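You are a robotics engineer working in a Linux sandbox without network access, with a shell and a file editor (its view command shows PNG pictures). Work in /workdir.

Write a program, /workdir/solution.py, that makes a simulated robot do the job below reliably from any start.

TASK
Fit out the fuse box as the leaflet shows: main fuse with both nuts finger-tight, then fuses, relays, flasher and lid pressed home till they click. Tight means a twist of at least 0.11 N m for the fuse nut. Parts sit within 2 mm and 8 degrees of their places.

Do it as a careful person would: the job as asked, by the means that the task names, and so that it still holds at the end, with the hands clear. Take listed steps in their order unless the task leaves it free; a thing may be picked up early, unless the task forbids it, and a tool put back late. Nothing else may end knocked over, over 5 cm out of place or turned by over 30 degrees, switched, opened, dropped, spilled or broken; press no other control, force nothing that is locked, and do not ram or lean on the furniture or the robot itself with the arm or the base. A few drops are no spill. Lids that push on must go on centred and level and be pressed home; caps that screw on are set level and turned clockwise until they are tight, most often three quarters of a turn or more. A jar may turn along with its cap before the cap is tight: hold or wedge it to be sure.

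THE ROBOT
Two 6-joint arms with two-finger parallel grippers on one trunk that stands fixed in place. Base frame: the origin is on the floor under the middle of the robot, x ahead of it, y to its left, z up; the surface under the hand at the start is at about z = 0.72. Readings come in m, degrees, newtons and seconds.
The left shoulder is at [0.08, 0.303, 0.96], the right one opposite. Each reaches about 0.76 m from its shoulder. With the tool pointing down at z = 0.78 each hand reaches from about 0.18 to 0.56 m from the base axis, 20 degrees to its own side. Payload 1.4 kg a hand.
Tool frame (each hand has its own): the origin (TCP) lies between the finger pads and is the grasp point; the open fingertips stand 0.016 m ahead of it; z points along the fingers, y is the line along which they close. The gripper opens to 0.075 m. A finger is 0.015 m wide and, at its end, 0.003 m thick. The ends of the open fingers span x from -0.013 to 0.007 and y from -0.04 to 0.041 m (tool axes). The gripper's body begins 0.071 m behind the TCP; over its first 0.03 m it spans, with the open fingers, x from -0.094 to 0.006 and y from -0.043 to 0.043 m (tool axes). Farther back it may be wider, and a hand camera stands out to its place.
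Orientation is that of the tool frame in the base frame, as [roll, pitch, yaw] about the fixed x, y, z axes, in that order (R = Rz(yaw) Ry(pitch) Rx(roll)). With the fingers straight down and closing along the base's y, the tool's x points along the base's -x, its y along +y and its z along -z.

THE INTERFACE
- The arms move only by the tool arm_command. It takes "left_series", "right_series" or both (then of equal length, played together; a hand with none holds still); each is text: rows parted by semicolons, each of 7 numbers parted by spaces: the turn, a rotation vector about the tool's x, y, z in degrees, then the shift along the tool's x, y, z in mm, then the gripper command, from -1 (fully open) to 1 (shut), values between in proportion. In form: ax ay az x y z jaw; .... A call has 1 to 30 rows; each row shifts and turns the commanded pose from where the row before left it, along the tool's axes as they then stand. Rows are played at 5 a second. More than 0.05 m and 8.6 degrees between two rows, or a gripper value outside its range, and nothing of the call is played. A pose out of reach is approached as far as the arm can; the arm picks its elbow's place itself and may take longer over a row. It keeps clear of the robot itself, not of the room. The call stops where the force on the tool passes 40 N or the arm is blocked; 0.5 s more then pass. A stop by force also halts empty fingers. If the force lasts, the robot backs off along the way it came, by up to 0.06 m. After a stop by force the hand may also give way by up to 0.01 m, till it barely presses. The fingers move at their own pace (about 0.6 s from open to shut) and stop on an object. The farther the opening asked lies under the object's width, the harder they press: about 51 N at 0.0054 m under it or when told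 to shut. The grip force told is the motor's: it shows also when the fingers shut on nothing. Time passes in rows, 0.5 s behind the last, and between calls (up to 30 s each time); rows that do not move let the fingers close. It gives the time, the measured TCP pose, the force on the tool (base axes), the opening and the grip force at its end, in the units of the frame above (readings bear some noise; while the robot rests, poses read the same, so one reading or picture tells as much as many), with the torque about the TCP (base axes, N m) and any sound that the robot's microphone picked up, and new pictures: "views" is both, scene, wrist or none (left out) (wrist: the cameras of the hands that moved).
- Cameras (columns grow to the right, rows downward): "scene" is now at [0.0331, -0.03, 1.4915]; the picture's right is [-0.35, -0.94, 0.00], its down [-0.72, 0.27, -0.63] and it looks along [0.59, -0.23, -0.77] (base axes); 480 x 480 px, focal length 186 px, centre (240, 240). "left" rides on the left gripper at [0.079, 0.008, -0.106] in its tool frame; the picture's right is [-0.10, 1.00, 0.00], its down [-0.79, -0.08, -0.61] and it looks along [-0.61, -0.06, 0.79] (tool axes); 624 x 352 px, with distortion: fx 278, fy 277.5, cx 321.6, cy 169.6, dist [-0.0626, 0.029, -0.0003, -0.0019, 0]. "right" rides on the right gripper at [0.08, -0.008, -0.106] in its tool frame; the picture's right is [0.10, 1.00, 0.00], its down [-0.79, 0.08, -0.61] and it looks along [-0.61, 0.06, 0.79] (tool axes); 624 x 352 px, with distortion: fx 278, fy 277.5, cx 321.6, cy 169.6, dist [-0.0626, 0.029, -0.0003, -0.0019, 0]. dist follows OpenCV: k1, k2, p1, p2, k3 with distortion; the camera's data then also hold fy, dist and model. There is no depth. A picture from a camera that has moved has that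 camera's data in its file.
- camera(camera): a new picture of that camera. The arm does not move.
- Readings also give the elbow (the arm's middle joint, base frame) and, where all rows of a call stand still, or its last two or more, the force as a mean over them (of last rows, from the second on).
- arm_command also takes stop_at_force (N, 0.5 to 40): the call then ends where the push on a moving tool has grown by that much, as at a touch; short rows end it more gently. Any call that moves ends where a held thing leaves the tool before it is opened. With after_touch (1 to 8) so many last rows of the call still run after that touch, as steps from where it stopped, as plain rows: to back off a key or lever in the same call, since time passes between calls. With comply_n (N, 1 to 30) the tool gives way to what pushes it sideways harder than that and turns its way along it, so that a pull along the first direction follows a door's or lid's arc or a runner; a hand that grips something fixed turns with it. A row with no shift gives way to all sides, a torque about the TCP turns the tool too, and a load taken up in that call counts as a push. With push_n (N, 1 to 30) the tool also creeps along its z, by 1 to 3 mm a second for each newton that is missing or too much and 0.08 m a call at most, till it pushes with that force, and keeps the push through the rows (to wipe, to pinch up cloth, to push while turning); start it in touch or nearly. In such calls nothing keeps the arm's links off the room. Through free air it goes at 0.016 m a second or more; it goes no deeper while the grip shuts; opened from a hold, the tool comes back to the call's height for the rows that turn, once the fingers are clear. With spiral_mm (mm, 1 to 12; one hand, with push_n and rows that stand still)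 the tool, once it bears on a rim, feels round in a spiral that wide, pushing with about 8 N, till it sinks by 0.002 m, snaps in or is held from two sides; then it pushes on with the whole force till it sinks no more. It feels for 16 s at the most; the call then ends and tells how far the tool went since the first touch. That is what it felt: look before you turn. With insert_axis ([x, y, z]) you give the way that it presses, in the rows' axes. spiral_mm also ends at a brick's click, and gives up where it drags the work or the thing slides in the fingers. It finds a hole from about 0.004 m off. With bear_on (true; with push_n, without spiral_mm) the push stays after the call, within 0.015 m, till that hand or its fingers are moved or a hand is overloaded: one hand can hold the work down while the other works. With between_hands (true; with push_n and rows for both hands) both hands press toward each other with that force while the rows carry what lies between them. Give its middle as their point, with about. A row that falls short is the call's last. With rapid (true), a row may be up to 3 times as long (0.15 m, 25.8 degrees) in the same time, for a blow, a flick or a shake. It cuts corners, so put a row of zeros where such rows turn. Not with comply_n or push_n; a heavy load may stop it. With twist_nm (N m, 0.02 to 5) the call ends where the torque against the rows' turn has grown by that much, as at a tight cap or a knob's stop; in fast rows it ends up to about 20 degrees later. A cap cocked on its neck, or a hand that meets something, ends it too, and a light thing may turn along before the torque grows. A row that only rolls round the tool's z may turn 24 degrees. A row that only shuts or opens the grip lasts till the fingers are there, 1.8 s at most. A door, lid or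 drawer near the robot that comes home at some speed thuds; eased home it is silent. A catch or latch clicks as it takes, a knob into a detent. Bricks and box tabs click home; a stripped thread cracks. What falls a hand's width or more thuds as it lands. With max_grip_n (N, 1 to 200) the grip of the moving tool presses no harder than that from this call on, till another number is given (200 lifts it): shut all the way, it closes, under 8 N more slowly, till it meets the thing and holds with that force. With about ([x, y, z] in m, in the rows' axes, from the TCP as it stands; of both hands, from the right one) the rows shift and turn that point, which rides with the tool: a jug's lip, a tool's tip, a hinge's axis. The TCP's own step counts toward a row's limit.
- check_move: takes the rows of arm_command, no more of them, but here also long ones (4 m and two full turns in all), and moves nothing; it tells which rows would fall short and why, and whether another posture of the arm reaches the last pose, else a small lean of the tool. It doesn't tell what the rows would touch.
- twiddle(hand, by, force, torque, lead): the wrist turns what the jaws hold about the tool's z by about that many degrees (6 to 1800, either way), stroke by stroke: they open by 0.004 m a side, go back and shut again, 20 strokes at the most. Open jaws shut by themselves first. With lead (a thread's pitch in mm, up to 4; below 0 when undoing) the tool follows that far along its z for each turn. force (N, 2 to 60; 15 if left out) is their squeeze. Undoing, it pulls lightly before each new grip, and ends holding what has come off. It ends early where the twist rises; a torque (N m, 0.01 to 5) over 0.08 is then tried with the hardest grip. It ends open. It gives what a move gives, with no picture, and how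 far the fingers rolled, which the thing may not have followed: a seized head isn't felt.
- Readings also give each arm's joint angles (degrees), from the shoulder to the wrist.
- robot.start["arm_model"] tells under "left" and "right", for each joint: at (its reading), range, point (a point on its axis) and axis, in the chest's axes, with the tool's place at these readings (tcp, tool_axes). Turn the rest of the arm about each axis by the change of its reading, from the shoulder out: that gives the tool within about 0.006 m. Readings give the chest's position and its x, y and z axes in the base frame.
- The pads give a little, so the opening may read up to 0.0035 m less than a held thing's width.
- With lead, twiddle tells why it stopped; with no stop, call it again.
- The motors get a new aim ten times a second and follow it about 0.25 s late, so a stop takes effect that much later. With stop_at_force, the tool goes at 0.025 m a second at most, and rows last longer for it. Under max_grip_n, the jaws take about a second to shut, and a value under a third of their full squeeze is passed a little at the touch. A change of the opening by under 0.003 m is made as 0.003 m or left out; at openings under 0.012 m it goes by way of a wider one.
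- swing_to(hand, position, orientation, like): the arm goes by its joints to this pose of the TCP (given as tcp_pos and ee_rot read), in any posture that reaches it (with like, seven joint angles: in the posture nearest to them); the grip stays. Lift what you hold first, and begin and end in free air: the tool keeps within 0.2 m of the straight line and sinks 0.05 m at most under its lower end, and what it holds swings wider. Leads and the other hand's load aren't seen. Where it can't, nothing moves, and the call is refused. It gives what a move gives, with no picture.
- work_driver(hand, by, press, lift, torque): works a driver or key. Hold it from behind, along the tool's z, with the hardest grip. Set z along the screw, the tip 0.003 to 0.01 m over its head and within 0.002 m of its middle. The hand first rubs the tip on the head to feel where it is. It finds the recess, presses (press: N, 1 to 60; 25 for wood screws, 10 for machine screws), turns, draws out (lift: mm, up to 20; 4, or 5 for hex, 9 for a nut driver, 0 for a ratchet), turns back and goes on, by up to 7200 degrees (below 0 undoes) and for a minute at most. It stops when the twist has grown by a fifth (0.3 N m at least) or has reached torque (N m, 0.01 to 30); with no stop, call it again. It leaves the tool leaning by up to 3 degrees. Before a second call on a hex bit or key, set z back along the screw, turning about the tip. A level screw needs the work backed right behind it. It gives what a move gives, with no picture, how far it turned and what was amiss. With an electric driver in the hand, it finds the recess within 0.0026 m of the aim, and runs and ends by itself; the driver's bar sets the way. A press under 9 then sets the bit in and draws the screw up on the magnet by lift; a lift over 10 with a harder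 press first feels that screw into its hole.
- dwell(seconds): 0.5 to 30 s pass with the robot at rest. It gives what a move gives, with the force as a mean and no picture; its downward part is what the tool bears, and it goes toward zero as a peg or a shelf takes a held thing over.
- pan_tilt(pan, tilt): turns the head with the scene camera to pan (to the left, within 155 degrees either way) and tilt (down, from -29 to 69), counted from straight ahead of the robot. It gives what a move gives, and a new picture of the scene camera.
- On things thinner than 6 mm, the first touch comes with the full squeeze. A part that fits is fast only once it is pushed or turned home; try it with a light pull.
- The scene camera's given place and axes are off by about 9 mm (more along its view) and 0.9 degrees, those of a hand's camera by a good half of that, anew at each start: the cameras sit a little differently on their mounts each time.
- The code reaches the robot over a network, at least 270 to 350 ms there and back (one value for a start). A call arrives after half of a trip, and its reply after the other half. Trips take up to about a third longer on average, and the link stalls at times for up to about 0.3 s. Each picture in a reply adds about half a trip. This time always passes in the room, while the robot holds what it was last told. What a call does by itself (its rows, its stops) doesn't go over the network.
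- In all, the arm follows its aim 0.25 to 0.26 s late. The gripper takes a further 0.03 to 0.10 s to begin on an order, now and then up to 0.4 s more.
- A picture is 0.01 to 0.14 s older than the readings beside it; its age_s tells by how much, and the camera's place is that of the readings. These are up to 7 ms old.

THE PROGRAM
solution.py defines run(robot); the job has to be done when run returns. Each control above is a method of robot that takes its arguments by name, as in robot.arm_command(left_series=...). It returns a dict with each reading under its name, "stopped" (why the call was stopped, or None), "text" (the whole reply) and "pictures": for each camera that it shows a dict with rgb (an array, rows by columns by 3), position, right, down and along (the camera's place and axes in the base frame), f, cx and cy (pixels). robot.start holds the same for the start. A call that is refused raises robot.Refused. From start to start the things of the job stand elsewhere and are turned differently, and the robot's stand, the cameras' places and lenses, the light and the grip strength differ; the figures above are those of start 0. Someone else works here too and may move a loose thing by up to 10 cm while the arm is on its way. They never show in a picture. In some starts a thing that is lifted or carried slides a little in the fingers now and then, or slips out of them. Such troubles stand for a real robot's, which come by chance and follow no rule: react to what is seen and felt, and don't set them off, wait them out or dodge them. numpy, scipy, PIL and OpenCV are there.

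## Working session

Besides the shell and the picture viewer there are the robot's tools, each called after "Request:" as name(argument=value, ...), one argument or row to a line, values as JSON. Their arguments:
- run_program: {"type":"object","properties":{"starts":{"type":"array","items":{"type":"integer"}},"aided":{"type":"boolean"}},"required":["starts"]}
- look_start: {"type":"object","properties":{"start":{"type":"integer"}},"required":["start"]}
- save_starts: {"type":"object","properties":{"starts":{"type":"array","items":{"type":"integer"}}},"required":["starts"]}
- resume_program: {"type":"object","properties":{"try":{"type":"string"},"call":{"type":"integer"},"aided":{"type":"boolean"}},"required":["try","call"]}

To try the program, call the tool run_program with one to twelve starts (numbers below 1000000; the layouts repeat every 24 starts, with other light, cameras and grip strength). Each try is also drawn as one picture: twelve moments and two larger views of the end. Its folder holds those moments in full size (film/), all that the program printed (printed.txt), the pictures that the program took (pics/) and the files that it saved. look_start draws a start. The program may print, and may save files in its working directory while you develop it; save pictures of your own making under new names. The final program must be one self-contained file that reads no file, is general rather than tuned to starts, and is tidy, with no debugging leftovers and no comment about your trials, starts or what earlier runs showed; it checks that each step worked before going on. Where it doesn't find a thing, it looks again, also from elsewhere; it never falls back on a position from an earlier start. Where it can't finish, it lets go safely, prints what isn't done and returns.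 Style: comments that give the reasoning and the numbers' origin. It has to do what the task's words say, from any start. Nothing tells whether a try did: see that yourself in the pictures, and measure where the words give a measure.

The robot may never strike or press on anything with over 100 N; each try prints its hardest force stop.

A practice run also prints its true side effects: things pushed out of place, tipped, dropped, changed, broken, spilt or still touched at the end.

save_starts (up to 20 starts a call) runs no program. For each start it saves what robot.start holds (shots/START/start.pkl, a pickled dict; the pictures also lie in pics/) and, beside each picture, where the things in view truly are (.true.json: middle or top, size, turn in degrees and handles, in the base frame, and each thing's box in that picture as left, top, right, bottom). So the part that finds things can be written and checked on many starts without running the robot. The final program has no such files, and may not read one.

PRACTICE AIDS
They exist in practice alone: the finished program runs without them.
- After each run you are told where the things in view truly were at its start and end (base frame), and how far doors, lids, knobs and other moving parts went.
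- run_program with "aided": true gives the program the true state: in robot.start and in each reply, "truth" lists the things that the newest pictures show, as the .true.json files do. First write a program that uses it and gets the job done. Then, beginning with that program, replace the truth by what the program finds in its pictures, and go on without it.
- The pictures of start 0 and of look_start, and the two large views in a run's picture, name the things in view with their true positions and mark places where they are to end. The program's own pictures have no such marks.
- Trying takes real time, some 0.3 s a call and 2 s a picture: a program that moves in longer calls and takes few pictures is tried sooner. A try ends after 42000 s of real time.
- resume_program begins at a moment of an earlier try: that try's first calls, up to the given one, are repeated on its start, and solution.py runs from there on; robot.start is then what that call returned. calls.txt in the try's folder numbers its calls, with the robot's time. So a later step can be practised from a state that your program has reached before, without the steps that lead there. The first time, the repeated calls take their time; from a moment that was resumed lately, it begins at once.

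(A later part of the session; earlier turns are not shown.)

Request:
run_program(
  starts=[1004,1050,1055,1045,1010,1025,1006,1030],
)

```text
start 1004: the program ran to its end; ended at 8207 s after 3703 calls; force stops 1, the hardest at 40 N; side effects: none; picture: runs/064_start1004/film.png
truly, at the start (base frame, m): main fuse middle [0.431, 0.236, 0.726], turned -125.0 degrees; ten amp fuse middle [0.423, -0.47, 0.722], turned 98.0 degrees; fifteen amp fuse middle [0.574, -0.508, 0.722], turned 16.0 degrees; twenty amp fuse middle [0.67, -0.073, 0.722], turned 155.0 degrees; ten amp fuse middle [0.315, -0.223, 0.722], turned 175.0 degrees; fifteen amp fuse middle [0.335, -0.437, 0.722], turned -60.0 degrees; five amp fuse middle [0.441, -0.23, 0.722], turned -134.0 degrees; twenty amp fuse middle [0.661, -0.208, 0.722], turned 2.0 degrees; horn relay middle [0.291, -0.333, 0.734], turned -3.0 degrees; fan relay middle [0.612, -0.106, 0.734], turned -123.0 degrees; pump relay middle [0.474, -0.517, 0.734], turned 88.0 degrees; flasher unit middle [0.682, -0.299, 0.734], turned -26.0 degrees; cartridge fuse middle [0.592, -0.228, 0.726], turned -45.0 degrees; cartridge fuse middle [0.496, 0.022, 0.729], turned 116.0 degrees; fuse nut middle [0.535, 0.061, 0.725], turned 32.0 degrees; fuse nut middle [0.371, -0.053, 0.725], turned -79.0 degrees
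truly, at the end (base frame, m): main fuse middle [0.497, -0.145, 0.757], turned 84.0 degrees; ten amp fuse middle [0.466, -0.028, 0.751], turned -96.0 degrees; horn relay middle [0.552, -0.037, 0.755], turned -96.0 degrees; fan relay middle [0.547, -0.084, 0.755], turned -96.0 degrees; pump relay middle [0.542, -0.131, 0.755], turned -96.0 degrees; flasher unit middle [0.537, -0.176, 0.756], turned -97.0 degrees; fuse nut middle [0.495, -0.17, 0.758], turned 174.0 degrees; fuse box lid middle [0.742, 0.109, 0.749], turned -167.0 degrees; fuse block middle [0.485, -0.356, 0.728], turned -96.0 degrees; short lead boot middle [0.501, 0.562, 0.728], turned 174.0 degrees; long lead boot middle [0.543, 0.504, 0.728], turned -6.0 degrees; long lead boot middle [0.586, 0.499, 0.728], turned -6.0 degrees
Not done: lid

start 1050: the program ran to its end; ended at 6121 s after 2762 calls; force stops 0; side effects: none; picture: runs/064_start1050/film.png
truly, at the start (base frame, m): main fuse middle [0.247, 0.086, 0.726], turned 18.0 degrees; ten amp fuse middle [0.69, 0.167, 0.722], turned 16.0 degrees; fifteen amp fuse middle [0.655, 0.092, 0.722], turned 23.0 degrees; twenty amp fuse middle [0.729, 0.094, 0.722], turned -153.0 degrees; ten amp fuse middle [0.72, -0.011, 0.722], turned -135.0 degrees; thirty amp fuse middle [0.505, 0.116, 0.727], turned -50.0 degrees; fifteen amp fuse middle [0.507, 0.097, 0.722], turned 60.0 degrees; five amp fuse middle [0.339, -0.009, 0.722], turned 12.0 degrees; twenty amp fuse middle [0.364, -0.083, 0.722], turned -170.0 degrees; horn relay middle [0.613, 0.202, 0.734], turned -125.0 degrees; fan relay middle [0.277, 0.04, 0.734], turned -108.0 degrees; pump relay middle [0.509, 0.248, 0.734], turned 11.0 degrees; flasher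 unit middle [0.353, 0.078, 0.734], turned -55.0 degrees; cartridge fuse middle [0.441, -0.114, 0.726], turned -134.0 degrees; cartridge fuse middle [0.692, 0.018, 0.726], turned 86.0 degrees; fuse nut middle [0.373, 0.038, 0.725], turned 146.0 degrees
truly, at the end (base frame, m): main fuse middle [0.426, 0.16, 0.757], turned -61.0 degrees; ten amp fuse middle [0.361, 0.184, 0.751], turned -60.0 degrees; fifteen amp fuse middle [0.381, 0.149, 0.751], turned -60.0 degrees; twenty amp fuse middle [0.401, 0.115, 0.751], turned -60.0 degrees; ten amp fuse middle [0.331, 0.236, 0.751], turned -60.0 degrees; thirty amp fuse middle [0.371, 0.167, 0.751], turned -60.0 degrees; fifteen amp fuse middle [0.341, 0.219, 0.751], turned -60.0 degrees; five amp fuse middle [0.391, 0.132, 0.751], turned -60.0 degrees; twenty amp fuse middle [0.351, 0.201, 0.751], turned -60.0 degrees; horn relay middle [0.406, 0.28, 0.755], turned -60.0 degrees; fan relay middle [0.429, 0.239, 0.755], turned -60.0 degrees; pump relay middle [0.453, 0.198, 0.755], turned -60.0 degrees; flasher unit middle [0.476, 0.159, 0.756], turned 121.0 degrees; cartridge fuse middle [0.367, 0.261, 0.747], turned 120.0 degrees; cartridge fuse middle [0.386, 0.229, 0.747], turned 120.0 degrees; fuse nut middle [0.413, 0.182, 0.758], turned 95.0 degrees
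The fuse box is fitted out.

start 1055: the program ran to its end; ended at 5125 s after 2455 calls; force stops 0; side effects: none; picture: runs/064_start1055/film.png
truly, at the start (base frame, m): main fuse middle [0.301, 0.059, 0.726], turned -132.0 degrees; ten amp fuse middle [0.478, -0.374, 0.739], turned 13.0 degrees; fifteen amp fuse middle [0.396, -0.464, 0.722], turned 49.0 degrees; twenty amp fuse middle [0.677, -0.311, 0.722], turned 1.0 degrees; ten amp fuse middle [0.669, -0.123, 0.722], turned -98.0 degrees; thirty amp fuse middle [0.368, -0.101, 0.722], turned -70.0 degrees; fifteen amp fuse middle [0.276, -0.352, 0.722], turned -159.0 degrees; five amp fuse middle [0.46, -0.199, 0.722], turned 135.0 degrees; twenty amp fuse middle [0.534, -0.159, 0.729], turned -144.0 degrees; horn relay middle [0.29, -0.131, 0.734], turned -68.0 degrees; fan relay middle [0.585, -0.166, 0.734], turned -179.0 degrees; pump relay middle [0.595, -0.054, 0.734], turned 87.0 degrees; flasher unit middle [0.356, -0.293, 0.734], turned -135.0 degrees; cartridge fuse middle [0.421, -0.359, 0.726], turned 124.0 degrees; cartridge fuse middle [0.716, -0.182, 0.726], turned -158.0 degrees; fuse nut middle [0.554, 0.089, 0.725], turned -52.0 degrees
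truly, at the end (base frame, m): main fuse middle [0.484, -0.101, 0.757], turned -77.0 degrees; ten amp fuse middle [0.429, -0.059, 0.751], turned 103.0 degrees; fifteen amp fuse middle [0.438, -0.098, 0.751], turned 103.0 degrees; twenty amp fuse middle [0.447, -0.137, 0.751], turned 103.0 degrees; ten amp fuse middle [0.416, -0.001, 0.751], turned -77.0 degrees; thirty amp fuse middle [0.434, -0.078, 0.751], turned 103.0 degrees; fifteen amp fuse middle [0.42, -0.02, 0.751], turned -77.0 degrees; five amp fuse middle [0.443, -0.118, 0.751], turned 103.0 degrees; twenty amp fuse middle [0.424, -0.04, 0.751], turned 103.0 degrees; horn relay middle [0.5, 0.019, 0.755], turned -77.0 degrees; fan relay middle [0.511, -0.027, 0.755], turned -77.0 degrees; pump relay middle [0.522, -0.072, 0.755], turned -76.0 degrees; flasher unit middle [0.532, -0.117, 0.756], turned 104.0 degrees; cartridge fuse middle [0.457, 0.013, 0.747], turned -76.0 degrees; cartridge fuse middle [0.466, -0.024, 0.747], turned -76.0 degrees; fuse nut middle [0.478, -0.076, 0.758], turned 135.0 degrees
The fuse box is fitted out.

start 1045: the program ran to its end; ended at 4798 s after 2316 calls; force stops 0; side effects: none; picture: runs/064_start1045/film.png
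truly, at the start (base frame, m): main fuse middle [0.376, 0.2, 0.726], turned -178.0 degrees; ten amp fuse middle [0.329, -0.136, 0.722], turned 7.0 degrees; fifteen amp fuse middle [0.369, -0.544, 0.722], turned 38.0 degrees; twenty amp fuse middle [0.208, -0.335, 0.722], turned 168.0 degrees; ten amp fuse middle [0.299, -0.267, 0.722], turned -149.0 degrees; thirty amp fuse middle [0.375, -0.253, 0.722], turned -71.0 degrees; fifteen amp fuse middle [0.357, -0.084, 0.722], turned -138.0 degrees; five amp fuse middle [0.6, -0.353, 0.722], turned 171.0 degrees; twenty amp fuse middle [0.26, -0.241, 0.722], turned -6.0 degrees; horn relay middle [0.63, -0.278, 0.734], turned -147.0 degrees; fan relay middle [0.601, -0.054, 0.734], turned -71.0 degrees; pump relay middle [0.263, -0.388, 0.734], turned -62.0 degrees; flasher unit middle [0.616, -0.423, 0.734], turned -151.0 degrees; cartridge fuse middle [0.608, -0.517, 0.726], turned -93.0 degrees; cartridge fuse middle [0.424, -0.581, 0.726], turned 57.0 degrees; fuse nut middle [0.636, -0.219, 0.725], turned 61.0 degrees
truly, at the end (base frame, m): main fuse middle [0.488, -0.189, 0.757], turned -96.0 degrees; ten amp fuse middle [0.457, -0.072, 0.751], turned 84.0 degrees; fifteen amp fuse middle [0.454, -0.092, 0.751], turned 84.0 degrees; horn relay middle [0.543, -0.081, 0.755], turned -96.0 degrees; fan relay middle [0.538, -0.128, 0.755], turned -96.0 degrees; pump relay middle [0.533, -0.174, 0.755], turned -96.0 degrees; flasher unit middle [0.528, -0.22, 0.756], turned 83.0 degrees; fuse box lid middle [0.493, -0.146, 0.772], turned 84.0 degrees; fuse block middle [0.476, -0.401, 0.728], turned -96.0 degrees; short lead boot middle [0.492, 0.518, 0.728], turned 174.0 degrees; long lead boot middle [0.534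, 0.46, 0.728], turned -6.0 degrees; long lead boot middle [0.577, 0.455, 0.728], turned -6.0 degrees; long lead boot middle [0.621, 0.451, 0.728], turned -6.0 degrees
The fuse box is fitted out.

start 1010: the program ran to its end; ended at 6134 s after 2977 calls; force stops 1, the hardest at 40 N; side effects: none; picture: runs/064_start1010/film.png
truly, at the start (base frame, m): main fuse middle [0.479, 0.305, 0.726], turned 67.0 degrees; ten amp fuse middle [0.57, -0.134, 0.722], turned -86.0 degrees; fifteen amp fuse middle [0.3, -0.262, 0.722], turned -134.0 degrees; twenty amp fuse middle [0.609, 0.004, 0.722], turned -73.0 degrees; ten amp fuse middle [0.336, -0.318, 0.722], turned 149.0 degrees; thirty amp fuse middle [0.398, 0.034, 0.722], turned -42.0 degrees; fifteen amp fuse middle [0.304, -0.055, 0.722], turned 6.0 degrees; five amp fuse middle [0.341, -0.098, 0.722], turned 133.0 degrees; twenty amp fuse middle [0.389, -0.133, 0.722], turned 143.0 degrees; horn relay middle [0.531, -0.439, 0.734], turned 36.0 degrees; fan relay middle [0.243, -0.285, 0.734], turned 75.0 degrees; pump relay middle [0.274, -0.203, 0.734], turned 77.0 degrees; flasher unit middle [0.485, -0.127, 0.734], turned -113.0 degrees; cartridge fuse middle [0.389, -0.018, 0.726], turned -27.0 degrees; cartridge fuse middle [0.61, -0.046, 0.726], turned 123.0 degrees; fuse nut middle [0.274, 0.115, 0.725], turned 129.0 degrees
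truly, at the end (base frame, m): 
Not done: flasher, lid

start 1025: the program ran to its end; ended at 4875 s after 2328 calls; force stops 0; side effects: none; picture: runs/064_start1025/film.png
truly, at the start (base frame, m): main fuse middle [0.294, 0.214, 0.726], turned 113.0 degrees; ten amp fuse middle [0.285, -0.235, 0.722], turned -101.0 degrees; fifteen amp fuse middle [0.264, -0.344, 0.722], turned 82.0 degrees; twenty amp fuse middle [0.373, -0.473, 0.722], turned -36.0 degrees; ten amp fuse middle [0.203, -0.179, 0.722], turned -51.0 degrees; thirty amp fuse middle [0.356, -0.044, 0.722], turned 75.0 degrees; fifteen amp fuse middle [0.533, -0.312, 0.722], turned 21.0 degrees; five amp fuse middle [0.404, 0.153, 0.722], turned -18.0 degrees; twenty amp fuse middle [0.548, -0.147, 0.722], turned 10.0 degrees; horn relay middle [0.371, -0.407, 0.734], turned 69.0 degrees; fan relay middle [0.607, -0.028, 0.734], turned -65.0 degrees; pump relay middle [0.481, -0.414, 0.734], turned -13.0 degrees; flasher unit middle [0.552, -0.236, 0.734], turned -59.0 degrees; cartridge fuse middle [0.598, -0.126, 0.726], turned 62.0 degrees; cartridge fuse middle [0.252, -0.176, 0.726], turned 37.0 degrees; fuse nut middle [0.415, 0.277, 0.725], turned 112.0 degrees
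truly, at the end (base frame, m): main fuse middle [0.457, -0.052, 0.757], turned 77.0 degrees; ten amp fuse middle [0.439, 0.069, 0.751], turned -103.0 degrees; fifteen amp fuse middle [0.434, 0.049, 0.751], turned -103.0 degrees; twenty amp fuse middle [0.408, -0.068, 0.751], turned 77.0 degrees; ten amp fuse middle [0.426, 0.01, 0.751], turned 77.0 degrees; thirty amp fuse middle [0.421, -0.009, 0.751], turned 77.0 degrees; fifteen amp fuse middle [0.417, -0.029, 0.751], turned 77.0 degrees; five amp fuse middle [0.412, -0.048, 0.751], turned 77.0 degrees; twenty amp fuse middle [0.43, 0.03, 0.751], turned -103.0 degrees; horn relay middle [0.524, 0.05, 0.755], turned -103.0 degrees; fan relay middle [0.513, 0.004, 0.755], turned -104.0 degrees; pump relay middle [0.503, -0.042, 0.755], turned -103.0 degrees; flasher unit middle [0.493, -0.087, 0.756], turned 79.0 degrees; cartridge fuse middle [0.483, 0.063, 0.747], turned -103.0 degrees; cartridge fuse middle [0.474, 0.026, 0.748], turned -104.0 degrees; fuse nut middle [0.462, -0.027, 0.758], turned 2.0 degrees
The fuse box is fitted out.

start 1006: the program ran to its end; ended at 4855 s after 2273 calls; force stops 0; side effects: none; picture: runs/064_start1006/film.png
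truly, at the start (base frame, m): main fuse middle [0.224, 0.024, 0.726], turned 57.0 degrees; ten amp fuse middle [0.57, -0.251, 0.722], turned -32.0 degrees; fifteen amp fuse middle [0.338, -0.022, 0.722], turned -140.0 degrees; twenty amp fuse middle [0.475, -0.465, 0.722], turned -148.0 degrees; ten amp fuse middle [0.595, -0.095, 0.722], turned 60.0 degrees; thirty amp fuse middle [0.633, -0.113, 0.722], turned 119.0 degrees; fifteen amp fuse middle [0.571, 0.006, 0.722], turned -166.0 degrees; five amp fuse middle [0.342, -0.103, 0.722], turned 107.0 degrees; twenty amp fuse middle [0.433, -0.514, 0.722], turned -10.0 degrees; horn relay middle [0.569, -0.302, 0.734], turned -109.0 degrees; fan relay middle [0.305, -0.159, 0.734], turned 149.0 degrees; pump relay middle [0.281, -0.348, 0.734], turned -21.0 degrees; flasher unit middle [0.203, -0.16, 0.734], turned -82.0 degrees; cartridge fuse middle [0.558, -0.155, 0.726], turned -124.0 degrees; fuse nut middle [0.273, -0.033, 0.725], turned -172.0 degrees; fuse nut middle [0.314, 0.028, 0.725], turned 15.0 degrees
truly, at the end (base frame, m): main fuse middle [0.45, -0.109, 0.757], turned -99.0 degrees; ten amp fuse middle [0.415, -0.049, 0.751], turned 81.0 degrees; fifteen amp fuse middle [0.408, -0.089, 0.751], turned 81.0 degrees; twenty amp fuse middle [0.401, -0.128, 0.751], turned 81.0 degrees; ten amp fuse middle [0.423, 0.01, 0.751], turned 81.0 degrees; thirty amp fuse middle [0.411, -0.069, 0.751], turned 81.0 degrees; fifteen amp fuse middle [0.42, -0.01, 0.751], turned 81.0 degrees; five amp fuse middle [0.405, -0.108, 0.751], turned 81.0 degrees; twenty amp fuse middle [0.417, -0.029, 0.751], turned 81.0 degrees; horn relay middle [0.51, -0.004, 0.755], turned -99.0 degrees; fan relay middle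 [0.502, -0.05, 0.755], turned -99.0 degrees; pump relay middle [0.495, -0.096, 0.755], turned -99.0 degrees; flasher unit middle [0.488, -0.142, 0.756], turned 84.0 degrees; cartridge fuse middle [0.468, 0.007, 0.747], turned -99.0 degrees; cartridge fuse middle [0.462, -0.03, 0.747], turned -99.0 degrees; fuse nut middle [0.453, -0.084, 0.758], turned 50.0 degrees
The fuse box is fitted out.

start 1030: the program ran to its end; ended at 4805 s after 2289 calls; force stops 1, the hardest at 40 N; side effects: none; picture: runs/064_start1030/film.png
truly, at the start (base frame, m): main fuse middle [0.224, 0.024, 0.726], turned 57.0 degrees; ten amp fuse middle [0.57, -0.251, 0.722], turned -32.0 degrees; fifteen amp fuse middle [0.338, -0.022, 0.722], turned -140.0 degrees; twenty amp fuse middle [0.475, -0.465, 0.722], turned -148.0 degrees; ten amp fuse middle [0.595, -0.095, 0.722], turned 60.0 degrees; thirty amp fuse middle [0.633, -0.113, 0.722], turned 119.0 degrees; fifteen amp fuse middle [0.571, 0.006, 0.722], turned -166.0 degrees; five amp fuse middle [0.342, -0.103, 0.722], turned 107.0 degrees; twenty amp fuse middle [0.433, -0.514, 0.722], turned -10.0 degrees; horn relay middle [0.569, -0.302, 0.734], turned -109.0 degrees; fan relay middle [0.305, -0.159, 0.734], turned 149.0 degrees; pump relay middle [0.281, -0.348, 0.734], turned -21.0 degrees; flasher unit middle [0.203, -0.16, 0.734], turned -82.0 degrees; cartridge fuse middle [0.546, -0.388, 0.726], turned -159.0 degrees; cartridge fuse middle [0.558, -0.155, 0.726], turned -124.0 degrees; fuse nut middle [0.273, -0.033, 0.725], turned -172.0 degrees
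truly, at the end (base frame, m): main fuse middle [0.449, -0.109, 0.757], turned 81.0 degrees; ten amp fuse middle [0.414, -0.049, 0.751], turned 81.0 degrees; fifteen amp fuse middle [0.42, -0.01, 0.751], turned 81.0 degrees; twenty amp fuse middle [0.401, -0.128, 0.751], turned 81.0 degrees; ten amp fuse middle [0.424, 0.01, 0.751], turned 81.0 degrees; thirty amp fuse middle [0.411, -0.069, 0.751], turned 81.0 degrees; fifteen amp fuse middle [0.408, -0.089, 0.751], turned 81.0 degrees; five amp fuse middle [0.405, -0.108, 0.751], turned 81.0 degrees; twenty amp fuse middle [0.417, -0.029, 0.751], turned 81.0 degrees; horn relay middle [0.51, -0.004, 0.755], turned -99.0 degrees; fan relay middle [0.502, -0.05, 0.755], turned -99.0 degrees; pump relay middle [0.495, -0.097, 0.755], turned -100.0 degrees; flasher unit middle [0.488, -0.142, 0.756], turned -98.0 degrees; cartridge fuse middle [0.468, 0.007, 0.747], turned -99.0 degrees; cartridge fuse middle [0.462, -0.03, 0.747], turned -99.0 degrees; fuse nut middle [0.445, -0.133, 0.758], turned 160.0 degrees
The fuse box is fitted out.
```

```bash
cd /workdir; tools/st 064_start1004; tools/st 064_start1010
```

```text
064_start1004 calls 3670 sim 8190 |found@569 DDP !657/202[fingers missed lid] P !689/209[fingers missed lid] P !715/211[fingers missed lid] P !756/217[fingers missed lid] |gathered@762 PLP...=mainfus  !833/235[no grip can fit left nut]  !850/239[no grip can fit left nut]  !866/243[no grip can fit left nut]  !882/247[no grip can fit left nut]  !898/251[no grip can fit left nut] PLP..s13=rightnu  !1197/333[no grip can fit 30 A cartridge]  !1216/338[no grip can fit 30 A cartridge]  !1235/343[no grip can fit 30 A cartridge]  !1254/348[no grip can fit 30 A cartridge]  !1273/353[no grip can fit 30 A cartridge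]  !1278/353[no grip can fit 40 A cartridge]  !1298/358[no grip can fit 40 A cartridge]  !1319/363[no grip can fit 40 A cartridge]  !1340/368[no grip can fit 40 A cartridge]  !1361/373[no grip can fit 40 A cartridge]  !1366/373[no grip can fit horn relay]  !1385/378[no grip can fit horn relay]  !1404/383[no grip can fit horn relay]  !1423/388[no grip can fit horn relay]  !1442/393[no grip can fit horn relay]  !1447/393[no grip can fit fan relay]  !1467/398[no grip can fit fan relay]  !1486/403[no grip can fit fan relay]  !1505/408[no grip can fit fan relay]  !1524/413[no grip can fit fan relay]  !1529/413[no grip can fit pump relay]  !1549/418[no grip can fit pump relay]  !1568/423[no grip can fit pump relay]  !1587/428[no grip can fit pump relay]  !1606/433[no grip can fit pump relay] P !1615/434[flasher or block is not where it was] PLPM.6=flasher PM.5=10A#1 PLPM.5=15A#2 DPLPM.5=20A#3 PLPM.5=10A#4 PLPM.5=30A#5 PLPM.5=15A#6 PLPM.5=5A#7 DPLPM.5=20A#8 P..s13=leftnut PLPM.5=30Acart PLPM.5=40Acart PM.5=hornrel DPLPM.5=fanrela PLPM.5=pumprel P !3463/937[lid or block is not where it was] P !3492/942[fingers missed lid] P !3608/974[fingers missed lid] P !3639/979[fingers missed lid] P !3670/984[fingers missed lid]
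064_start1010 calls 2949 sim 6108 |found@405 DPL|gathered@479 PLP..=mainfus P..s21=leftnut P..s14x=rightnu PM.4=30Acart PLPM.5=40Acart PM.5=hornrel PM.5=fanrela PM.5=pumprel PLP !1675/521[left arm was stopped: stopped in row 7 (left hand): held thi]  !2015/631[flasher was not found] PM.5=10A#1 PM.5=15A#2 PM.5=20A#3 PLPM.5=10A#4 PM.5=30A#5 PLPM.4=15A#6 PM.4=5A#7 PLPM.5=20A#8  !2949/918[flasher was not found]
```

```bash
cd /workdir; cat src/s9_fit.py
```

```text
# ---------------------------------------------------------------- fitting

PROBES = 12
FORCES = (5.0, 12.0, 20.0, 27.0, 32.0)        # push fits go home at 5 to 25 N; the arm stops at 40
LID_TILT = 4 * DEG     # one corner can be right down while the others are still clear of the box
NUT_GRIP = 40.0        # N; a nut's flats are 7.2 mm long, so its corners prise the fingers open at 0.29 N m
NUT_FLATS = 12.1 * MM  # the opening that is read on its flats, 13 mm apart, under that grip
MISHAPS = (Trouble, ValueError, IndexError, TypeError)        # the last three: a search that came up empty
STROKES = 60           # six turns in the shortest strokes, and some to spare


def say(trouble):
    import traceback; return log('TROUBLE', trouble, '' if isinstance(trouble, Trouble) else traceback.format_exc())  #DBG
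    print("Trouble: %s." % trouble)


def next_probe(missed):
    """The likeliest place of a slot, given the places where the part did not go in.  The aim is good
    to about 1.3 mm, and a slot takes a part from about 1 mm off."""
    cells = grid(*[np.arange(-5, 5.1, 0.25) * MM] * 2)
    belief = (1 + ((cells / MM / (3.0, 2.0, 1.0)) ** 2).sum(-1)) ** -3        # the fingers centre it along y
    for place in missed:
        belief *= 1 - 0.9 * np.exp(-(((cells - place)[..., :2] / MM) ** 4).sum(-1))
    return cells.reshape(-1, 3)[cv2.blur(belief, (7, 7)).argmax()]


class Fitter(Handler):
    def offset(self, hand, seat):
        """How far the held part's foot is from its place, by the box's marks."""
        view, foot = self.look(hand), hand.load.kind.foot
        hand.check_load()
        P = inv(self.box_in(view)) @ view.tool @ hand.grip
        log('at', (apply(P, foot) - apply(seat, foot)) / MM, rotvec(P[:3, :3] @ seat[:3, :3].T) / DEG, hand.force, hand.heard); shot(view, [(hand.load.kind.shape, view.tool @ hand.grip)], 'at')  #DBG
        return apply(P, foot) - apply(seat, foot)

    def set_down(self, hand, seat, aim, margin):
        """Steers the held part by the box's marks to `margin` above the box, `aim` off its seat, and
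        lowers it until it touches.  Returns where it has got to."""
        kind = hand.load.kind
        foot = apply(hand.grip, kind.foot)
        way, above = hand.lever(foot)[1], pose(aim + kind.entry * UP) @ seat @ inv(hand.grip)
        hand.go(shift(z=margin + 2 * MM) @ hand.box @ above, learn=False)
        hand.rebase()
        more = hand.settle(lambda view: pose(way / way[2] * margin) @ self.box_in(view) @ above, foot, margin / 5, weight=0.35)
        hand.dip(1.3 * margin + more, 2.0)
        landed = self.offset(hand, seat)
        if landed[2] < kind.entry + 1.5 * MM:
            return landed
        hand.dip(landed[2] - kind.entry, 3.0)        # it may not have touched yet
        return self.offset(hand, seat)

    def gauge(self, hand, height):
        """The held part stands on the box, and so should be at its height of entry.  One camera cannot tell
        how far along its line of sight the part is, so that is where most of the error lies.  Returns the correction."""
        ray, up = unit(hand.grip[:3, 3] - hand.eye[:3, 3]), hand.tool()[2, :3]
        ray = ray * (ray @ up) + 0.12 * up        # the other errors are about a third as large
        ray *= np.clip(hand.load.kind.entry - height, -5 * MM, 5 * MM) / (ray @ up)
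        hand.grip[:3, 3] += ray
        log('gauge %.1f' % ((hand.load.kind.entry - height) / MM), hand.grip[:3, 3] / MM)  #DBG
        return (inv(hand.box) @ hand.tool())[:3, :3] @ ray

    def push_in(self, hand, seat, landed):
        """Presses the held part down for as long as it gives way.  Returns whether it went home, and its height."""
        kind, (x, _, height) = hand.load.kind, landed
        loose, rest = kind.name in ("main", "nut"), THREAD * (kind.name == "nut")
        for force in (3.0, 3.0, 5.0, 5.0, 8.0) if loose else FORCES:
            tipping = abs(x - landed[0]) > max(3 * MM, kind.entry - height)        # it turns in the fingers
            if force > (3 if loose else 12) and height > kind.entry - 1.2 * MM or tipping:        # it has not found its slot
                break
            hand.press(shift(z=-np.clip(height - rest, 0, 3 * MM)) @ hand.tool(), apply(hand.grip, kind.foot), -force * UP)
            log('pressed', force, hand.force)  #DBG
            hand.ease()
            x, _, height = self.offset(hand, seat)
            if height < rest + 1.5 * MM if loose else hand.clicked():
                return True, height
        return loose and height < rest + 0.35 * (kind.entry - rest), height

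    def insert(self, hand, seat):
        """Feels for the held part's slot and presses it home, or sets it on its studs."""
        part, kind = hand.load, hand.load.kind
        if not kind.flat:        # a handover leaves some 2 mm of doubt: set it down beside its slot first
            self.gauge(hand, self.set_down(hand, seat, -3.7 * MM * Y, 4.5 * MM)[2])
        missed, drift = [], np.zeros(3)
        for probe in range(1, PROBES + 1):
            aim = next_probe(missed) - drift
            landed = self.set_down(hand, seat, aim, 2 * MM)
            home, height = self.push_in(hand, seat, landed)
            if home:
                return hand.set_opening(hand.opening + RELEASE)
            if height < 0.3 * kind.entry:
                raise Trouble("the %s did not click" % part.name)
            drift += ((landed - aim) * (1, 1, 0) - drift) / (probe + 1)
            correction = self.gauge(hand, height)
            missed = [place + correction for place in missed + [landed]]
            if probe % 4 == 0:
                before = hand.grip[:3, 3].copy()
                self.hover(hand, seat)
                missed *= bool(np.linalg.norm(hand.grip[:3, 3] - before) < 1.5 * MM)
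        raise Trouble("the %s did not go in" % part.name)

    def hook(self, hand, seat, corner):
        """Lowers one corner of the tilted lid beside the box's raised top, draws it against that, and lays
        the lid level.  Returns where it has got to."""
        pivot, inward = np.r_[BOX_HALF, 0] * corner, unit(self.box[:3, :3] @ -corner)
        tilted = pose(pivot, rot(unit(np.cross(UP, corner)) * LID_TILT)) @ pose(-pivot) @ seat @ inv(hand.grip)
        above, rim = pose((4 * corner + 9 * UP) * MM) @ tilted, apply(inv(tilted), pivot)
        hand.go(shift(z=0.012) @ hand.tool(), learn=False)
        hand.go(hand.box @ above)
        hand.rebase()
        hand.settle(lambda view: self.box_in(view) @ above, rim, 1 * MM, weight=0.5)
        hand.press(shift(z=-9 * MM) @ hand.tool(), rim, -1.0 * UP)
        self.offset(hand, seat)  #DBG
        hand.press(hand.box @ tilted, rim, 4.0 * inward - 1.0 * UP, onward=True)
        self.offset(hand, seat)  #DBG
        hand.press(hand.box @ seat @ inv(hand.grip), apply(hand.grip, hand.load.kind.foot), 5.0 * inward - 5.0 * UP, onward=True)
        self.offset(hand, seat)  #DBG
        hand.ease()
        return self.offset(hand, seat)

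    def cover(self, hand, seat):
        """The lid fits round the box's top more closely than the arm can aim, so the top has to guide it."""
        self.gauge(hand, self.set_down(hand, seat, 3 * MM * Y, 4.5 * MM)[2])
        for corner in np.array([(-1, 1, 0), (1, -1, 0), (-1, -1, 0), (1, 1, 0)] * 2):
            home, height = self.push_in(hand, seat, self.hook(hand, seat, corner))
            if home or height < 0.5 * hand.load.kind.entry:
                width, T = hand.opening, hand.tool()
                hand.set_opening(width + 2 * RELEASE)
                for force in FORCES:        # the grip may have held it askew: the fingertips press beside the handle
                    if not hand.clicked():
                        hand.press(shift(z=-4 * MM) @ T, (0, 0, TIP), -force * UP)
                        log('pressed', force, hand.force, (hand.tool() - T)[:3, 3] / MM, hand.heard)  #DBG
                        hand.ease()
                if hand.clicked():
                    return
                hand.go(shift(z=2 * MM) @ T, learn=False)
                hand.settle(T, within=1 * MM)
                if not self.shut(hand, width + 1 * MM):
                    break
        raise Trouble("the lid did not click")

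    def hover(self, hand, seat):
        T = shift(z=hand.load.kind.hover) @ self.box @ seat @ inv(hand.grip)
        if np.linalg.norm((T - hand.tool())[:2, 3]) < 0.01:
            hand.go(T, learn=False)
        self.in_hand(hand, T)

    def place(self, hand):
        """Takes the held part to its seat and fits it."""
        part, kind = hand.load, hand.load.kind
        seat = self.seating(hand, part, inv(hand.grip), hand.opening)[1]
        if seat is None:
            raise Trouble("the %s is badly held" % part.name)
        self.hover(hand, seat)
        hand.box, hand.heard = self.box, ""
        checkpoint(self, 'above ' + part.name)  #DBG
        (self.cover if kind.name == "lid" else self.insert)(hand, seat)
        hand.load, part.T, part.fitted = None, self.box @ shift(z=THREAD * (kind.name == "nut")) @ seat, True
        self.withdraw(hand, 0.03)
        shot(hand.view(), [(kind.shape, part.T)], 'done')  #DBG

    def turn_nut(self, hand, part, path, turned, step):
        """Grips the nut at the first pose and turns it to the last, `step` poses at a time.  Returns the poses
        passed, whether the fingers slipped off, and how surely the nut held still: 1 if the wrist lagged, which
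        a finger on the main fuse also does, and 2 if the nut's corners prised the fingers apart as well.
        The wrist lags by a degree for 0.17 N m, and by up to 0.9 degrees from its own friction."""
        hand.settle(shift(z=0.6 * NUT_LIFT) @ path[0], within=1.5 * MM)
        hand.settle(lambda view: self.box_in(view) @ inv(self.box) @ path[0], within=0.9 * MM)
        hand.jaw = 1.0
        hand.play([hand.command] * 4, max_grip_n=NUT_GRIP)
        openings, lag, clockwise = [hand.opening], 0.0, np.sign(hand.solve(path[-1])[5] - hand.q[5])
        for k in range(1, len(path), step):
            postures = [hand.solve(T) for T in path[k:k + step]]
            try:
                if hand.opening > NUT_FLATS - 1.6 * MM:
                    hand.follow(postures, learn=False, push=2.0)
                if not -1.6 * MM < hand.opening - NUT_FLATS < 3.4 * MM:
                    raise Trouble("the fingers are off the nut")
            except Trouble:
                log('  OFF the nut', k * 5, hand.opening, hand.stop)  #DBG
                return path[:k], True, int(lag > 1.15 * DEG)
            openings.append(hand.opening)
            lag, on_flats = (postures[-1][5] - hand.q[5]) * clockwise, min(NUT_FLATS, *openings) + 0.6 * MM
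            if hand.opening < on_flats:        # under load the pads give by two poses
                part.turned = turned + (k + len(postures) - 1 - 2 * (lag > 1.15 * DEG)) * 5 * DEG
            log('  turn', k * 5, '%.4f' % hand.opening, '%.2f' % (lag / DEG), hand.force, hand.moment[2], hand.heard)  #DBG
            if lag > (0.7 if hand.opening > min(openings) + 0.6 * MM else 1.6) * DEG:
                return path[:k + step], False, 1 + (max(openings) > on_flats)
        if hand.opening > on_flats:        # it has turned along by its corners
            part.turned = turned + (len(path) - 1) * 5 * DEG
        return path, False, 0

    def screw(self, part):
        """Runs a nut down its stud, stroke by stroke, until it withstands the fingers."""
        hand, held, slips = self.fitting_grips(part)[0][1], 0, []
        hand.box = self.box
        hand.set_opening(NUT_OPENING)
        for _ in range(STROKES):
            before = part.turned
            height = max(0.0, THREAD - PITCH * before / (2 * np.pi))
            part.T, low = self.box @ shift(z=height) @ part.seat, height < 1 * MM
            path, turned = self.stroke(hand, part, height, slips)
            if held >= 2 or path is None or before > 11 * 2 * np.pi:
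                break
            log('stroke %.0f' % (turned / DEG), len(path) * 5 - 5, 'snap %.0f' % ((turned - before) / DEG), hand.solve(path[0]) / DEG, hand.solve(path[-1]) / DEG)  #DBG
            self.travel(hand, hand.solve(shift(z=NUT_LIFT) @ path[0]))
            path, slipped, sure = self.turn_nut(hand, part, path, turned, 2 if low else 12)
            held = sure * low + held * (part.turned < before + 45 * DEG or before > 7 * 2 * np.pi)
            hand.set_opening(NUT_OPENING)
            if slipped:        # both fingers may be on one side of the stud
                slips.append(path[0])
                self.withdraw(hand, 0.025)
            else:
                hand.follow([hand.solve(shift(z=NUT_LIFT) @ T) for T in [path[-1], *path[:0:-3], path[0]]])
        hand.play([hand.command], max_grip_n=200)
        self.withdraw(hand, 0.02)
        if held < 2:
            raise Trouble("the %s does not tighten" % part.name)

    def recover(self):
        """After a mishap: hands clear, and what they hold back on the bench."""
        for hand in self.hands:
            hand.play([hand.q.copy()], max_grip_n=200)
            if hand.load is not None:
                hand.load.T = hand.tool() @ hand.grip
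            if not hand.holding():
                if hand.load is not None:
                    hand.load.T[2, 3], hand.load = self.bench, None
                hand.set_opening(hand.opening + RELEASE * (hand.jaw == 1))
        for hand in sorted(self.hands, key=lambda hand: hand.load is not None):
            if self.room(hand, hand.tool())[0] < 0.015:
                self.withdraw(hand)
            elif np.linalg.norm((hand.tool() - self.other(hand).tool())[:3, 3]) < 0.06:
                self.back_away(hand)
        for hand in self.hands:
            if hand.load is not None:
                self.put_down(hand, self.fitting_grips(hand.load))

    def persist(self, step, part, tries):
        """Takes a step with a part; after a mishap it looks for the part and tries anew."""
        for attempt in range(tries):
            try:
                if attempt or any(hand.load for hand in self.hands):
                    self.recover()
                if not part.fitted and (attempt or part.T is None):
                    self.search_again(part)
                return step(part)
            except (*MISHAPS, self.robot.Refused) as trouble:
                say(trouble)
                checkpoint(self, 'trouble')  #DBG
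                if isinstance(trouble, Lost):
                    break
        self.clear_hands()

    def clear_hands(self):
        for _ in range(3):
            try:
                self.recover()
                for hand in sorted(self.hands, key=lambda hand: -abs(hand.tool()[1, 3])):
                    self.park(hand)
                return
            except (*MISHAPS, self.robot.Refused) as trouble:
                say(trouble)

    def gather(self, part):
        """Moves a part nearer now if the ones that are fitted before it would stand in the way."""
        for limit in (AWKWARD, AWKWARD, np.inf):
            later = copy.copy(self)
            later.parts = [copy.copy(other) for other in self.parts[:self.parts.index(part)]] + self.parts[self.parts.index(part):]
            for other in later.parts[:self.parts.index(part)]:
                other.T = self.box @ other.seat
            if apply(inv(self.box), part.T[:3, 3])[0] < 0 or any(option[0] < AWKWARD for option in later.fetches(part)):
                return
            self.improve(part, self.fitting_grips(part), limit)

    def fit(self, part):
        if not part.fitted:
            self.place(self.bring(part))
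        if part.kind.name == "nut":
            self.screw(part)
        part.done = True
        log('RESULT', part.name); checkpoint(self, 'done ' + part.name)  #DBG

    def prepare(self):
        for hand in self.hands:
            self.park(hand)
        self.find_box()
        for hand in self.nearest_first(self.box[:3, 3]):
            self.study_box(hand, (38, 135), 10)
            self.study_box(hand, (23, 30), 4)        # some errors show only when the arm is stretched
        self.block = self.box @ BLOCK_PLACE
        checkpoint(self, 'calibrated')  #DBG
        self.search(self.parts)
        checkpoint(self, 'found')  #DBG

    def fit_all(self):
        """Follows the leaflet.  Nuts go only onto the main fuse, and the lid only onto a finished box."""
        main, lid = self.parts[0], self.parts[-1]
        for part in self.parts[1:-1]:
            if part.T is not None and not part.fitted:
                self.persist(self.gather, part, 2)
        checkpoint(self, 'gathered')  #DBG
        for part in 2 * self.parts:
            before = self.parts[:-1] if part is lid else [main] * (part.kind.name == "nut")
            if not part.done and all(other.done for other in before):
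                self.persist(self.fit, part, 5)


def run(robot):
    fitter = Fitter(robot)
    try:
        fitter.prepare()
        fitter.fit_all()
    except (*MISHAPS, robot.Refused) as trouble:
        say(trouble)
    if fitter.box is not None:
        fitter.clear_hands()
    missing = [part.name for part in fitter.parts if not part.done]
    print("Not done: " + ", ".join(missing) if missing else "The fuse box is fitted out.")
```

```bash
cd /workdir; cat src/s8_work.py
```

```text
# ---------------------------------------------------------------- handling

DRAG_PUSH = 2.0         # N; keeps the fingers from riding over a part that they drag
PRY_PUSH = 10.0         # N; with the block's own 4 N, it outweighs the lever's 0.45 N m
AWKWARD = 5.0           # a grip that costs more than this is a last resort


class Handler(Planner):
    def shut(self, hand, width):
        """Closes the fingers; tells whether they hold something of this width.  The pads give by up to 3.5 mm."""
        hand.jaw = 1.0
        hand.play([hand.command] * 3)
        log('shut', hand.side, hand.opening, '%.4f' % width)  #DBG
        return width - 3.5 * MM < hand.opening < width + 2 * MM

    def lower(self, hand, T, within=0.5 * MM):
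        """Brings the fingers down until they or their load touch, at about the pose T."""
        way = hand.lever((0, 0, TIP))[1]
        hand.dip(2 * MM + hand.settle(pose(way / way[2] * 2 * MM) @ T, within=within, weight=0.4), 1.2)

    def withdraw(self, hand, distance=0.04):
        """Straight up at first, to get clear of the neighbours; a stretched arm has to draw in as well."""
        path = hand.arc(hand.q + np.array([0, -6, 6, 0, 0, 0]) * DEG)        # at worst: the shoulder up, the elbow in
        for rise in np.array([0, 0.15, 0.4]) * distance * (hand.tool()[0, 3] > UNDER_PLATE):
            corner = shift(z=rise) @ hand.tool()
            with contextlib.suppress(Trouble):
                path = hand.line(corner) + hand.line(backed(corner, distance - rise), start=hand.solve(corner))
        hand.follow(path)

    def back_away(self, hand):
        """Draws the fingers out from between those of the other hand: 50 mm, or as far as the arm can."""
        q = hand.postures(hand.tool() @ poses(np.outer([1, 2, 3, 4], -12.5 * MM * Z), np.eye(3)), STRETCHED - 4 * DEG, DEG)
        hand.follow(q[~np.isnan(q[:, 0])])

    def check_place(self, hand, part, G, read):
        if part.T[0, 3] < UNDER_PLATE - 0.02:        # the camera would see only the plate
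            return
        view, before = self.look(hand), part.T
        if (not self.locate(part, view, read) or self.block_astray(view)) and not part.doubted:
            part.doubted = True        # if it is found here again, it was only glare
            raise Trouble("the %s or the block is not where it was" % part.name)
        if np.isnan(hand.postures(part.T @ G, STRETCHED)[0]) and np.linalg.norm(between(before, part.T)[3:]) < 20 * DEG:
            part.T = pose(part.T[:3, 3], before[:3, :3])        # the arm cannot follow this turn, but the fingers will undo it

    def approach(self, hand, part, G):
        """Brings the hand to 35 mm from the pose G in the part's frame, and makes sure that the part is there."""
        self.travel(hand, hand.solve(backed(part.T @ G, 0.035)))
        self.check_place(hand, part, G, True)

    def close_in(self, hand, part, G):
        """A move ends some millimetres off, so the fingers are set right before they pass the part's top."""
        depth = apply(part.T, part.kind.body.corners)[:, 2].max() - apply(part.T @ G, PAD)[:, 2].min()
        above = backed(part.T @ G, np.clip(depth + 5 * MM, 8 * MM, 30 * MM))
        hand.go(above)
        hand.settle(above, within=1.5 * MM, tries=12)
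        self.check_place(hand, part, G, False)
        if depth > 8 * MM:
            hand.go(backed(part.T @ G, 4 * MM), 5 * MM)

    def drag(self, part, hand, path, move):
        log('DRAG', part.name, hand.side, move / MM, hand.solve(path[0]) / DEG, np.arccos(-path[:, 2, 2]) / DEG, part.T[:3, 3] / MM)  #DBG
        hand.set_opening(0.0)
        start = part.T
        self.approach(hand, part, inv(start) @ path[0])
        T, end = pose((part.T - start)[:3, 3]) @ path        # how it is turned does not matter
        hand.go(backed(T, 12 * MM))
        hand.settle(backed(T, 10 * MM), within=1.5 * MM)
        hand.settle(T, within=1.2 * MM)
        hand.follow(hand.line(end, 4 * MM), learn=False, push=DRAG_PUSH)
        log('dragged', hand.force); shot(hand.view(), [(part.kind.shape, pose(move) @ part.T)], 'dragged', size=150)  #DBG
        part.T = pose(move) @ part.T
        self.withdraw(hand)
        self.search_again(part)
        log('MOVED', None if part.T is None else (part.T - start)[:3, 3] / MM)  #DBG

    def pick(self, hand, part, grip, opening, twist=0.0, anyhow=False):
        """Lifts a part, unless it lies otherwise than it seemed.  Returns whether it is held as planned.
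        If `anyhow`, another hold will do as well."""
        log('PICK', part.name, hand.side, grip.up, grip.G[:3, 1], '%.0f %.0f' % (grip.lean / DEG, twist / DEG), '%.4f %.4f' % (grip.depth, opening))  #DBG
        hand.set_opening(opening)
        G = pose(R=rot(grip.up * twist)) @ grip.G
        expected = part.T @ G
        self.approach(hand, part, G)
        if part.kind.name == "flasher" and abs(grip.up[2]) < 0.5:        # it may have rolled, which does not matter to the grip
            roll = turn(z=heading(part.kind.up(part.T)) - heading(grip.up))
            G, grip = roll @ G, Grip(part.kind, roll[:3, :3] @ grip.up, roll[:3, :3] @ grip.G[:3, 1], grip.lean, grip.depth, grip.out)
        if (np.abs(between(expected, part.T @ G)) > np.array([15, 15, 15, 30, 30, 30]) * U6).any():
            log('OTHERWISE')  #DBG
            return False
        self.close_in(hand, part, G)
        if grip.touch:
            self.lower(hand, part.T @ G)
        else:
            hand.settle(part.T @ G, weight=0.7)
        planned = self.shut(hand, grip.width)
        if not (planned or anyhow and part.kind.thinnest < hand.opening < opening - 2 * MM):
            hand.set_opening(opening)
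            raise Trouble("the fingers missed the " + part.name)
        grasp = inv(hand.tool()) @ part.T @ pose(R=rot(grip.up * twist))
        hand.load, hand.grip, part.source, part.doubted = part, inv(grip.G), part.T, False
        hand.grip[:3, :3] = rot(rotvec(grasp[:3, :3] @ hand.grip[:3, :3].T) * Y) @ hand.grip[:3, :3]        # the pads square the rest
        hand.grip[0, 3] = grasp[0, 3]
        if not grip.touch:
            hand.grip[2, 3] = grasp[2, 3]
        if self.plugged(part):
            self.pry(hand)
        self.withdraw(hand)
        hand.check_load()
        return planned

    def pry(self, hand):
        """The block would come up with a part that is plugged into it.  So the fingers rock on their tips,
        which levers the part out and holds the block down."""
        T = hand.tool()
        side = np.sign(apply(inv(T), self.block[:3, 3])[1])
        pivot = np.array([0, side * (hand.opening / 2 + 3 * MM), TIP])
        for angle in range(0, 57, 8):        # its pins are 6.5 mm long, and the nearer begins 5.3 mm from the pivot
            hand.press(T @ pose(pivot) @ turn(x=side * angle * DEG) @ pose(-pivot), pivot, -PRY_PUSH * UP, onward=angle > 0)
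            log('pry', between(T, hand.tool()) / U6, hand.force, hand.moment, hand.opening); hand.view()  #DBG
        hand.ease()
        rocked = hand.tool()
        hand.go(shift(z=0.025) @ rocked)
        view = self.look(hand)
        self.paint(view)
        if self.block_astray(view):
            hand.go(rocked)
            hand.load = None
            raise Trouble("the block came up as well")

    def lay(self, hand, P):
        part, T = hand.load, P @ inv(hand.grip)
        log('LAY', part.name, P[:3, 3], part.kind.up(P))  #DBG
        part.shunned.append(P[:3, 3])        # unless it gets there
        self.travel(hand, hand.solve(shift(z=0.03) @ T))
        hand.go(shift(z=4 * MM) @ T)
        hand.check_load()
        self.lower(hand, T, 1.2 * MM)
        part.shunned.pop()
        part.T = pose((hand.tool() @ hand.grip - P)[:3, 3] * (1, 1, 0)) @ P
        hand.set_opening(hand.opening + 0.012)
        hand.load = None
        self.withdraw(hand)

    def hand_over(self, giver, fitting):
        taker, part = self.other(giver), giver.load
        P, grip = self.meeting(giver, taker, fitting)
        if P is None:
            raise Trouble("no handover was found for the " + part.name)
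        log('MEET', P[:3, 3], (P @ inv(giver.grip))[:3, 2], (P @ grip.G)[:3, 2], grip.G[:3, 1], '%.0f' % (grip.lean / DEG))  #DBG
        self.in_hand(giver, P @ inv(giver.grip))
        taker.set_opening(grip.width + 0.01)
        P = giver.tool() @ giver.grip
        self.travel(taker, taker.solve(P @ grip.G @ shift(z=-0.05)), alone=False)
        taker.go(P @ grip.G @ shift(z=-0.02))
        taker.settle(P @ grip.G @ shift(z=-0.02), within=1.5 * MM)
        view = self.look(taker)
        Q = self.trace_held(part.kind, P, [view], 4, 1)
        printed = read_print(part.kind, Q, [view])
        if np.linalg.norm(between(Q, printed)[3:]) < 30 * DEG:
            Q = printed
        elif part.kind.name == "flasher" or not part.reread:        # if it is found as before, it was only glare
            giver.grip, part.reread = inv(giver.tool()) @ printed, True
            raise Trouble("the %s may be held the wrong way round" % part.name)
        taker.go(Q @ grip.G @ shift(z=-3 * MM))
        taker.settle(Q @ grip.G)
        if not self.shut(taker, grip.width):
            taker.set_opening(grip.width + 0.01)
            raise Trouble("the %s hand missed the %s" % (taker.side, part.name))
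        giver.set_opening(giver.opening + 0.012)
        taker.play([taker.command])
        taker.load, taker.grip, giver.load = part, inv(grip.G), None
        taker.grip[[0, 2], 3] = (inv(taker.tool()) @ Q)[[0, 2], 3]
        self.back_away(giver)
        taker.check_load()
        return taker

    def move(self, part, fetches, fitting):
        """Lifts a part to a better place.  A leaning grip can turn it from a face that is of no use."""
        options, useless = [], not self.ways(part, part.kind.up(part.T), fitting)
        for hand in self.hands:
            own = [option for option in fetches if option[1] is hand]
            for cost, _, grip, twist, opening in own[:4] + [option for option in own[4:] if useless and abs(option[2].lean) > 35 * DEG][:4]:
                options.append((cost + self.staging(part, hand, grip.G, fitting)[0], hand, grip, opening, twist))
        cost, hand, grip, opening, twist = min(options, key=lambda option: option[0])
        if cost == np.inf:
            raise Trouble("there is no place for the " + part.name)
        planned = self.pick(hand, part, grip, opening, twist, anyhow=True)
        if hand.load is not None:
            self.put_down(hand, fitting)
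            if not planned or twist or part.T[2, :3] @ grip.up < 0.97:        # it may have turned or toppled
                self.search_again(part)

    def improve(self, part, fitting, limit):
        """Makes a part easier to take.  It is dragged if the best grip costs more than `limit`; if it
        cannot be got at, its neighbour has to make way, or the fingers squeeze in beside a fixture."""
        fetches = self.fetches(part)
        dragging = None if fetches and fetches[0][0] < limit else self.dragging(part, 0.5)
        if dragging is not None:
            return self.drag(part, *dragging)
        if fetches:
            return self.move(part, fetches, fitting)
        gaps = {other: np.linalg.norm(apply(other.T, other.kind.shape.edges[0]) - part.T[:3, 3], axis=1).min()
                for other in self.parts if other is not part and other.T is not None and not other.fitted}
        for other in sorted(gaps, key=gaps.get):
            if gaps[other] < 0.1 and self.fetches(other):
                return self.move(other, self.fetches(other), self.fitting_grips(other))
        fetches = self.fetches(part, 3 * MM)
        if fetches:
            return self.move(part, fetches, fitting)
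        dragging = self.dragging(part, np.inf)
        if dragging is None:
            raise Trouble("no grip can lift the " + part.name)
        self.drag(part, *dragging)

    def bring(self, part):
        """Gets the part into a hand that can fit it."""
        for slack, limit in [(0.7, AWKWARD)] * 3 + [(2.0, np.inf)] * 3:
            fitting = self.fitting_grips(part, slack)
            if not fitting:
                raise Trouble("no grip can fit the " + part.name)
            way = self.direct(part, fitting)
            if way is None:
                self.improve(part, fitting, limit)
                continue
            hand, grip, opening = way
            if self.pick(hand, part, grip, opening):
                return hand if grip.up[2] > 0.5 else self.hand_over(hand, self.fitting_grips(part, slack + 0.5))
        raise Trouble("the %s could not be brought to its seat" % part.name)

    def put_down(self, hand, fitting):
        P = self.staging(hand.load, hand, inv(hand.grip), fitting)[1]
        if P is None and not hand.load.kind.flat:
            raise Trouble("there is no place for the " + hand.load.name)
        self.lay(hand, hand.load.source if P is None else P)
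```

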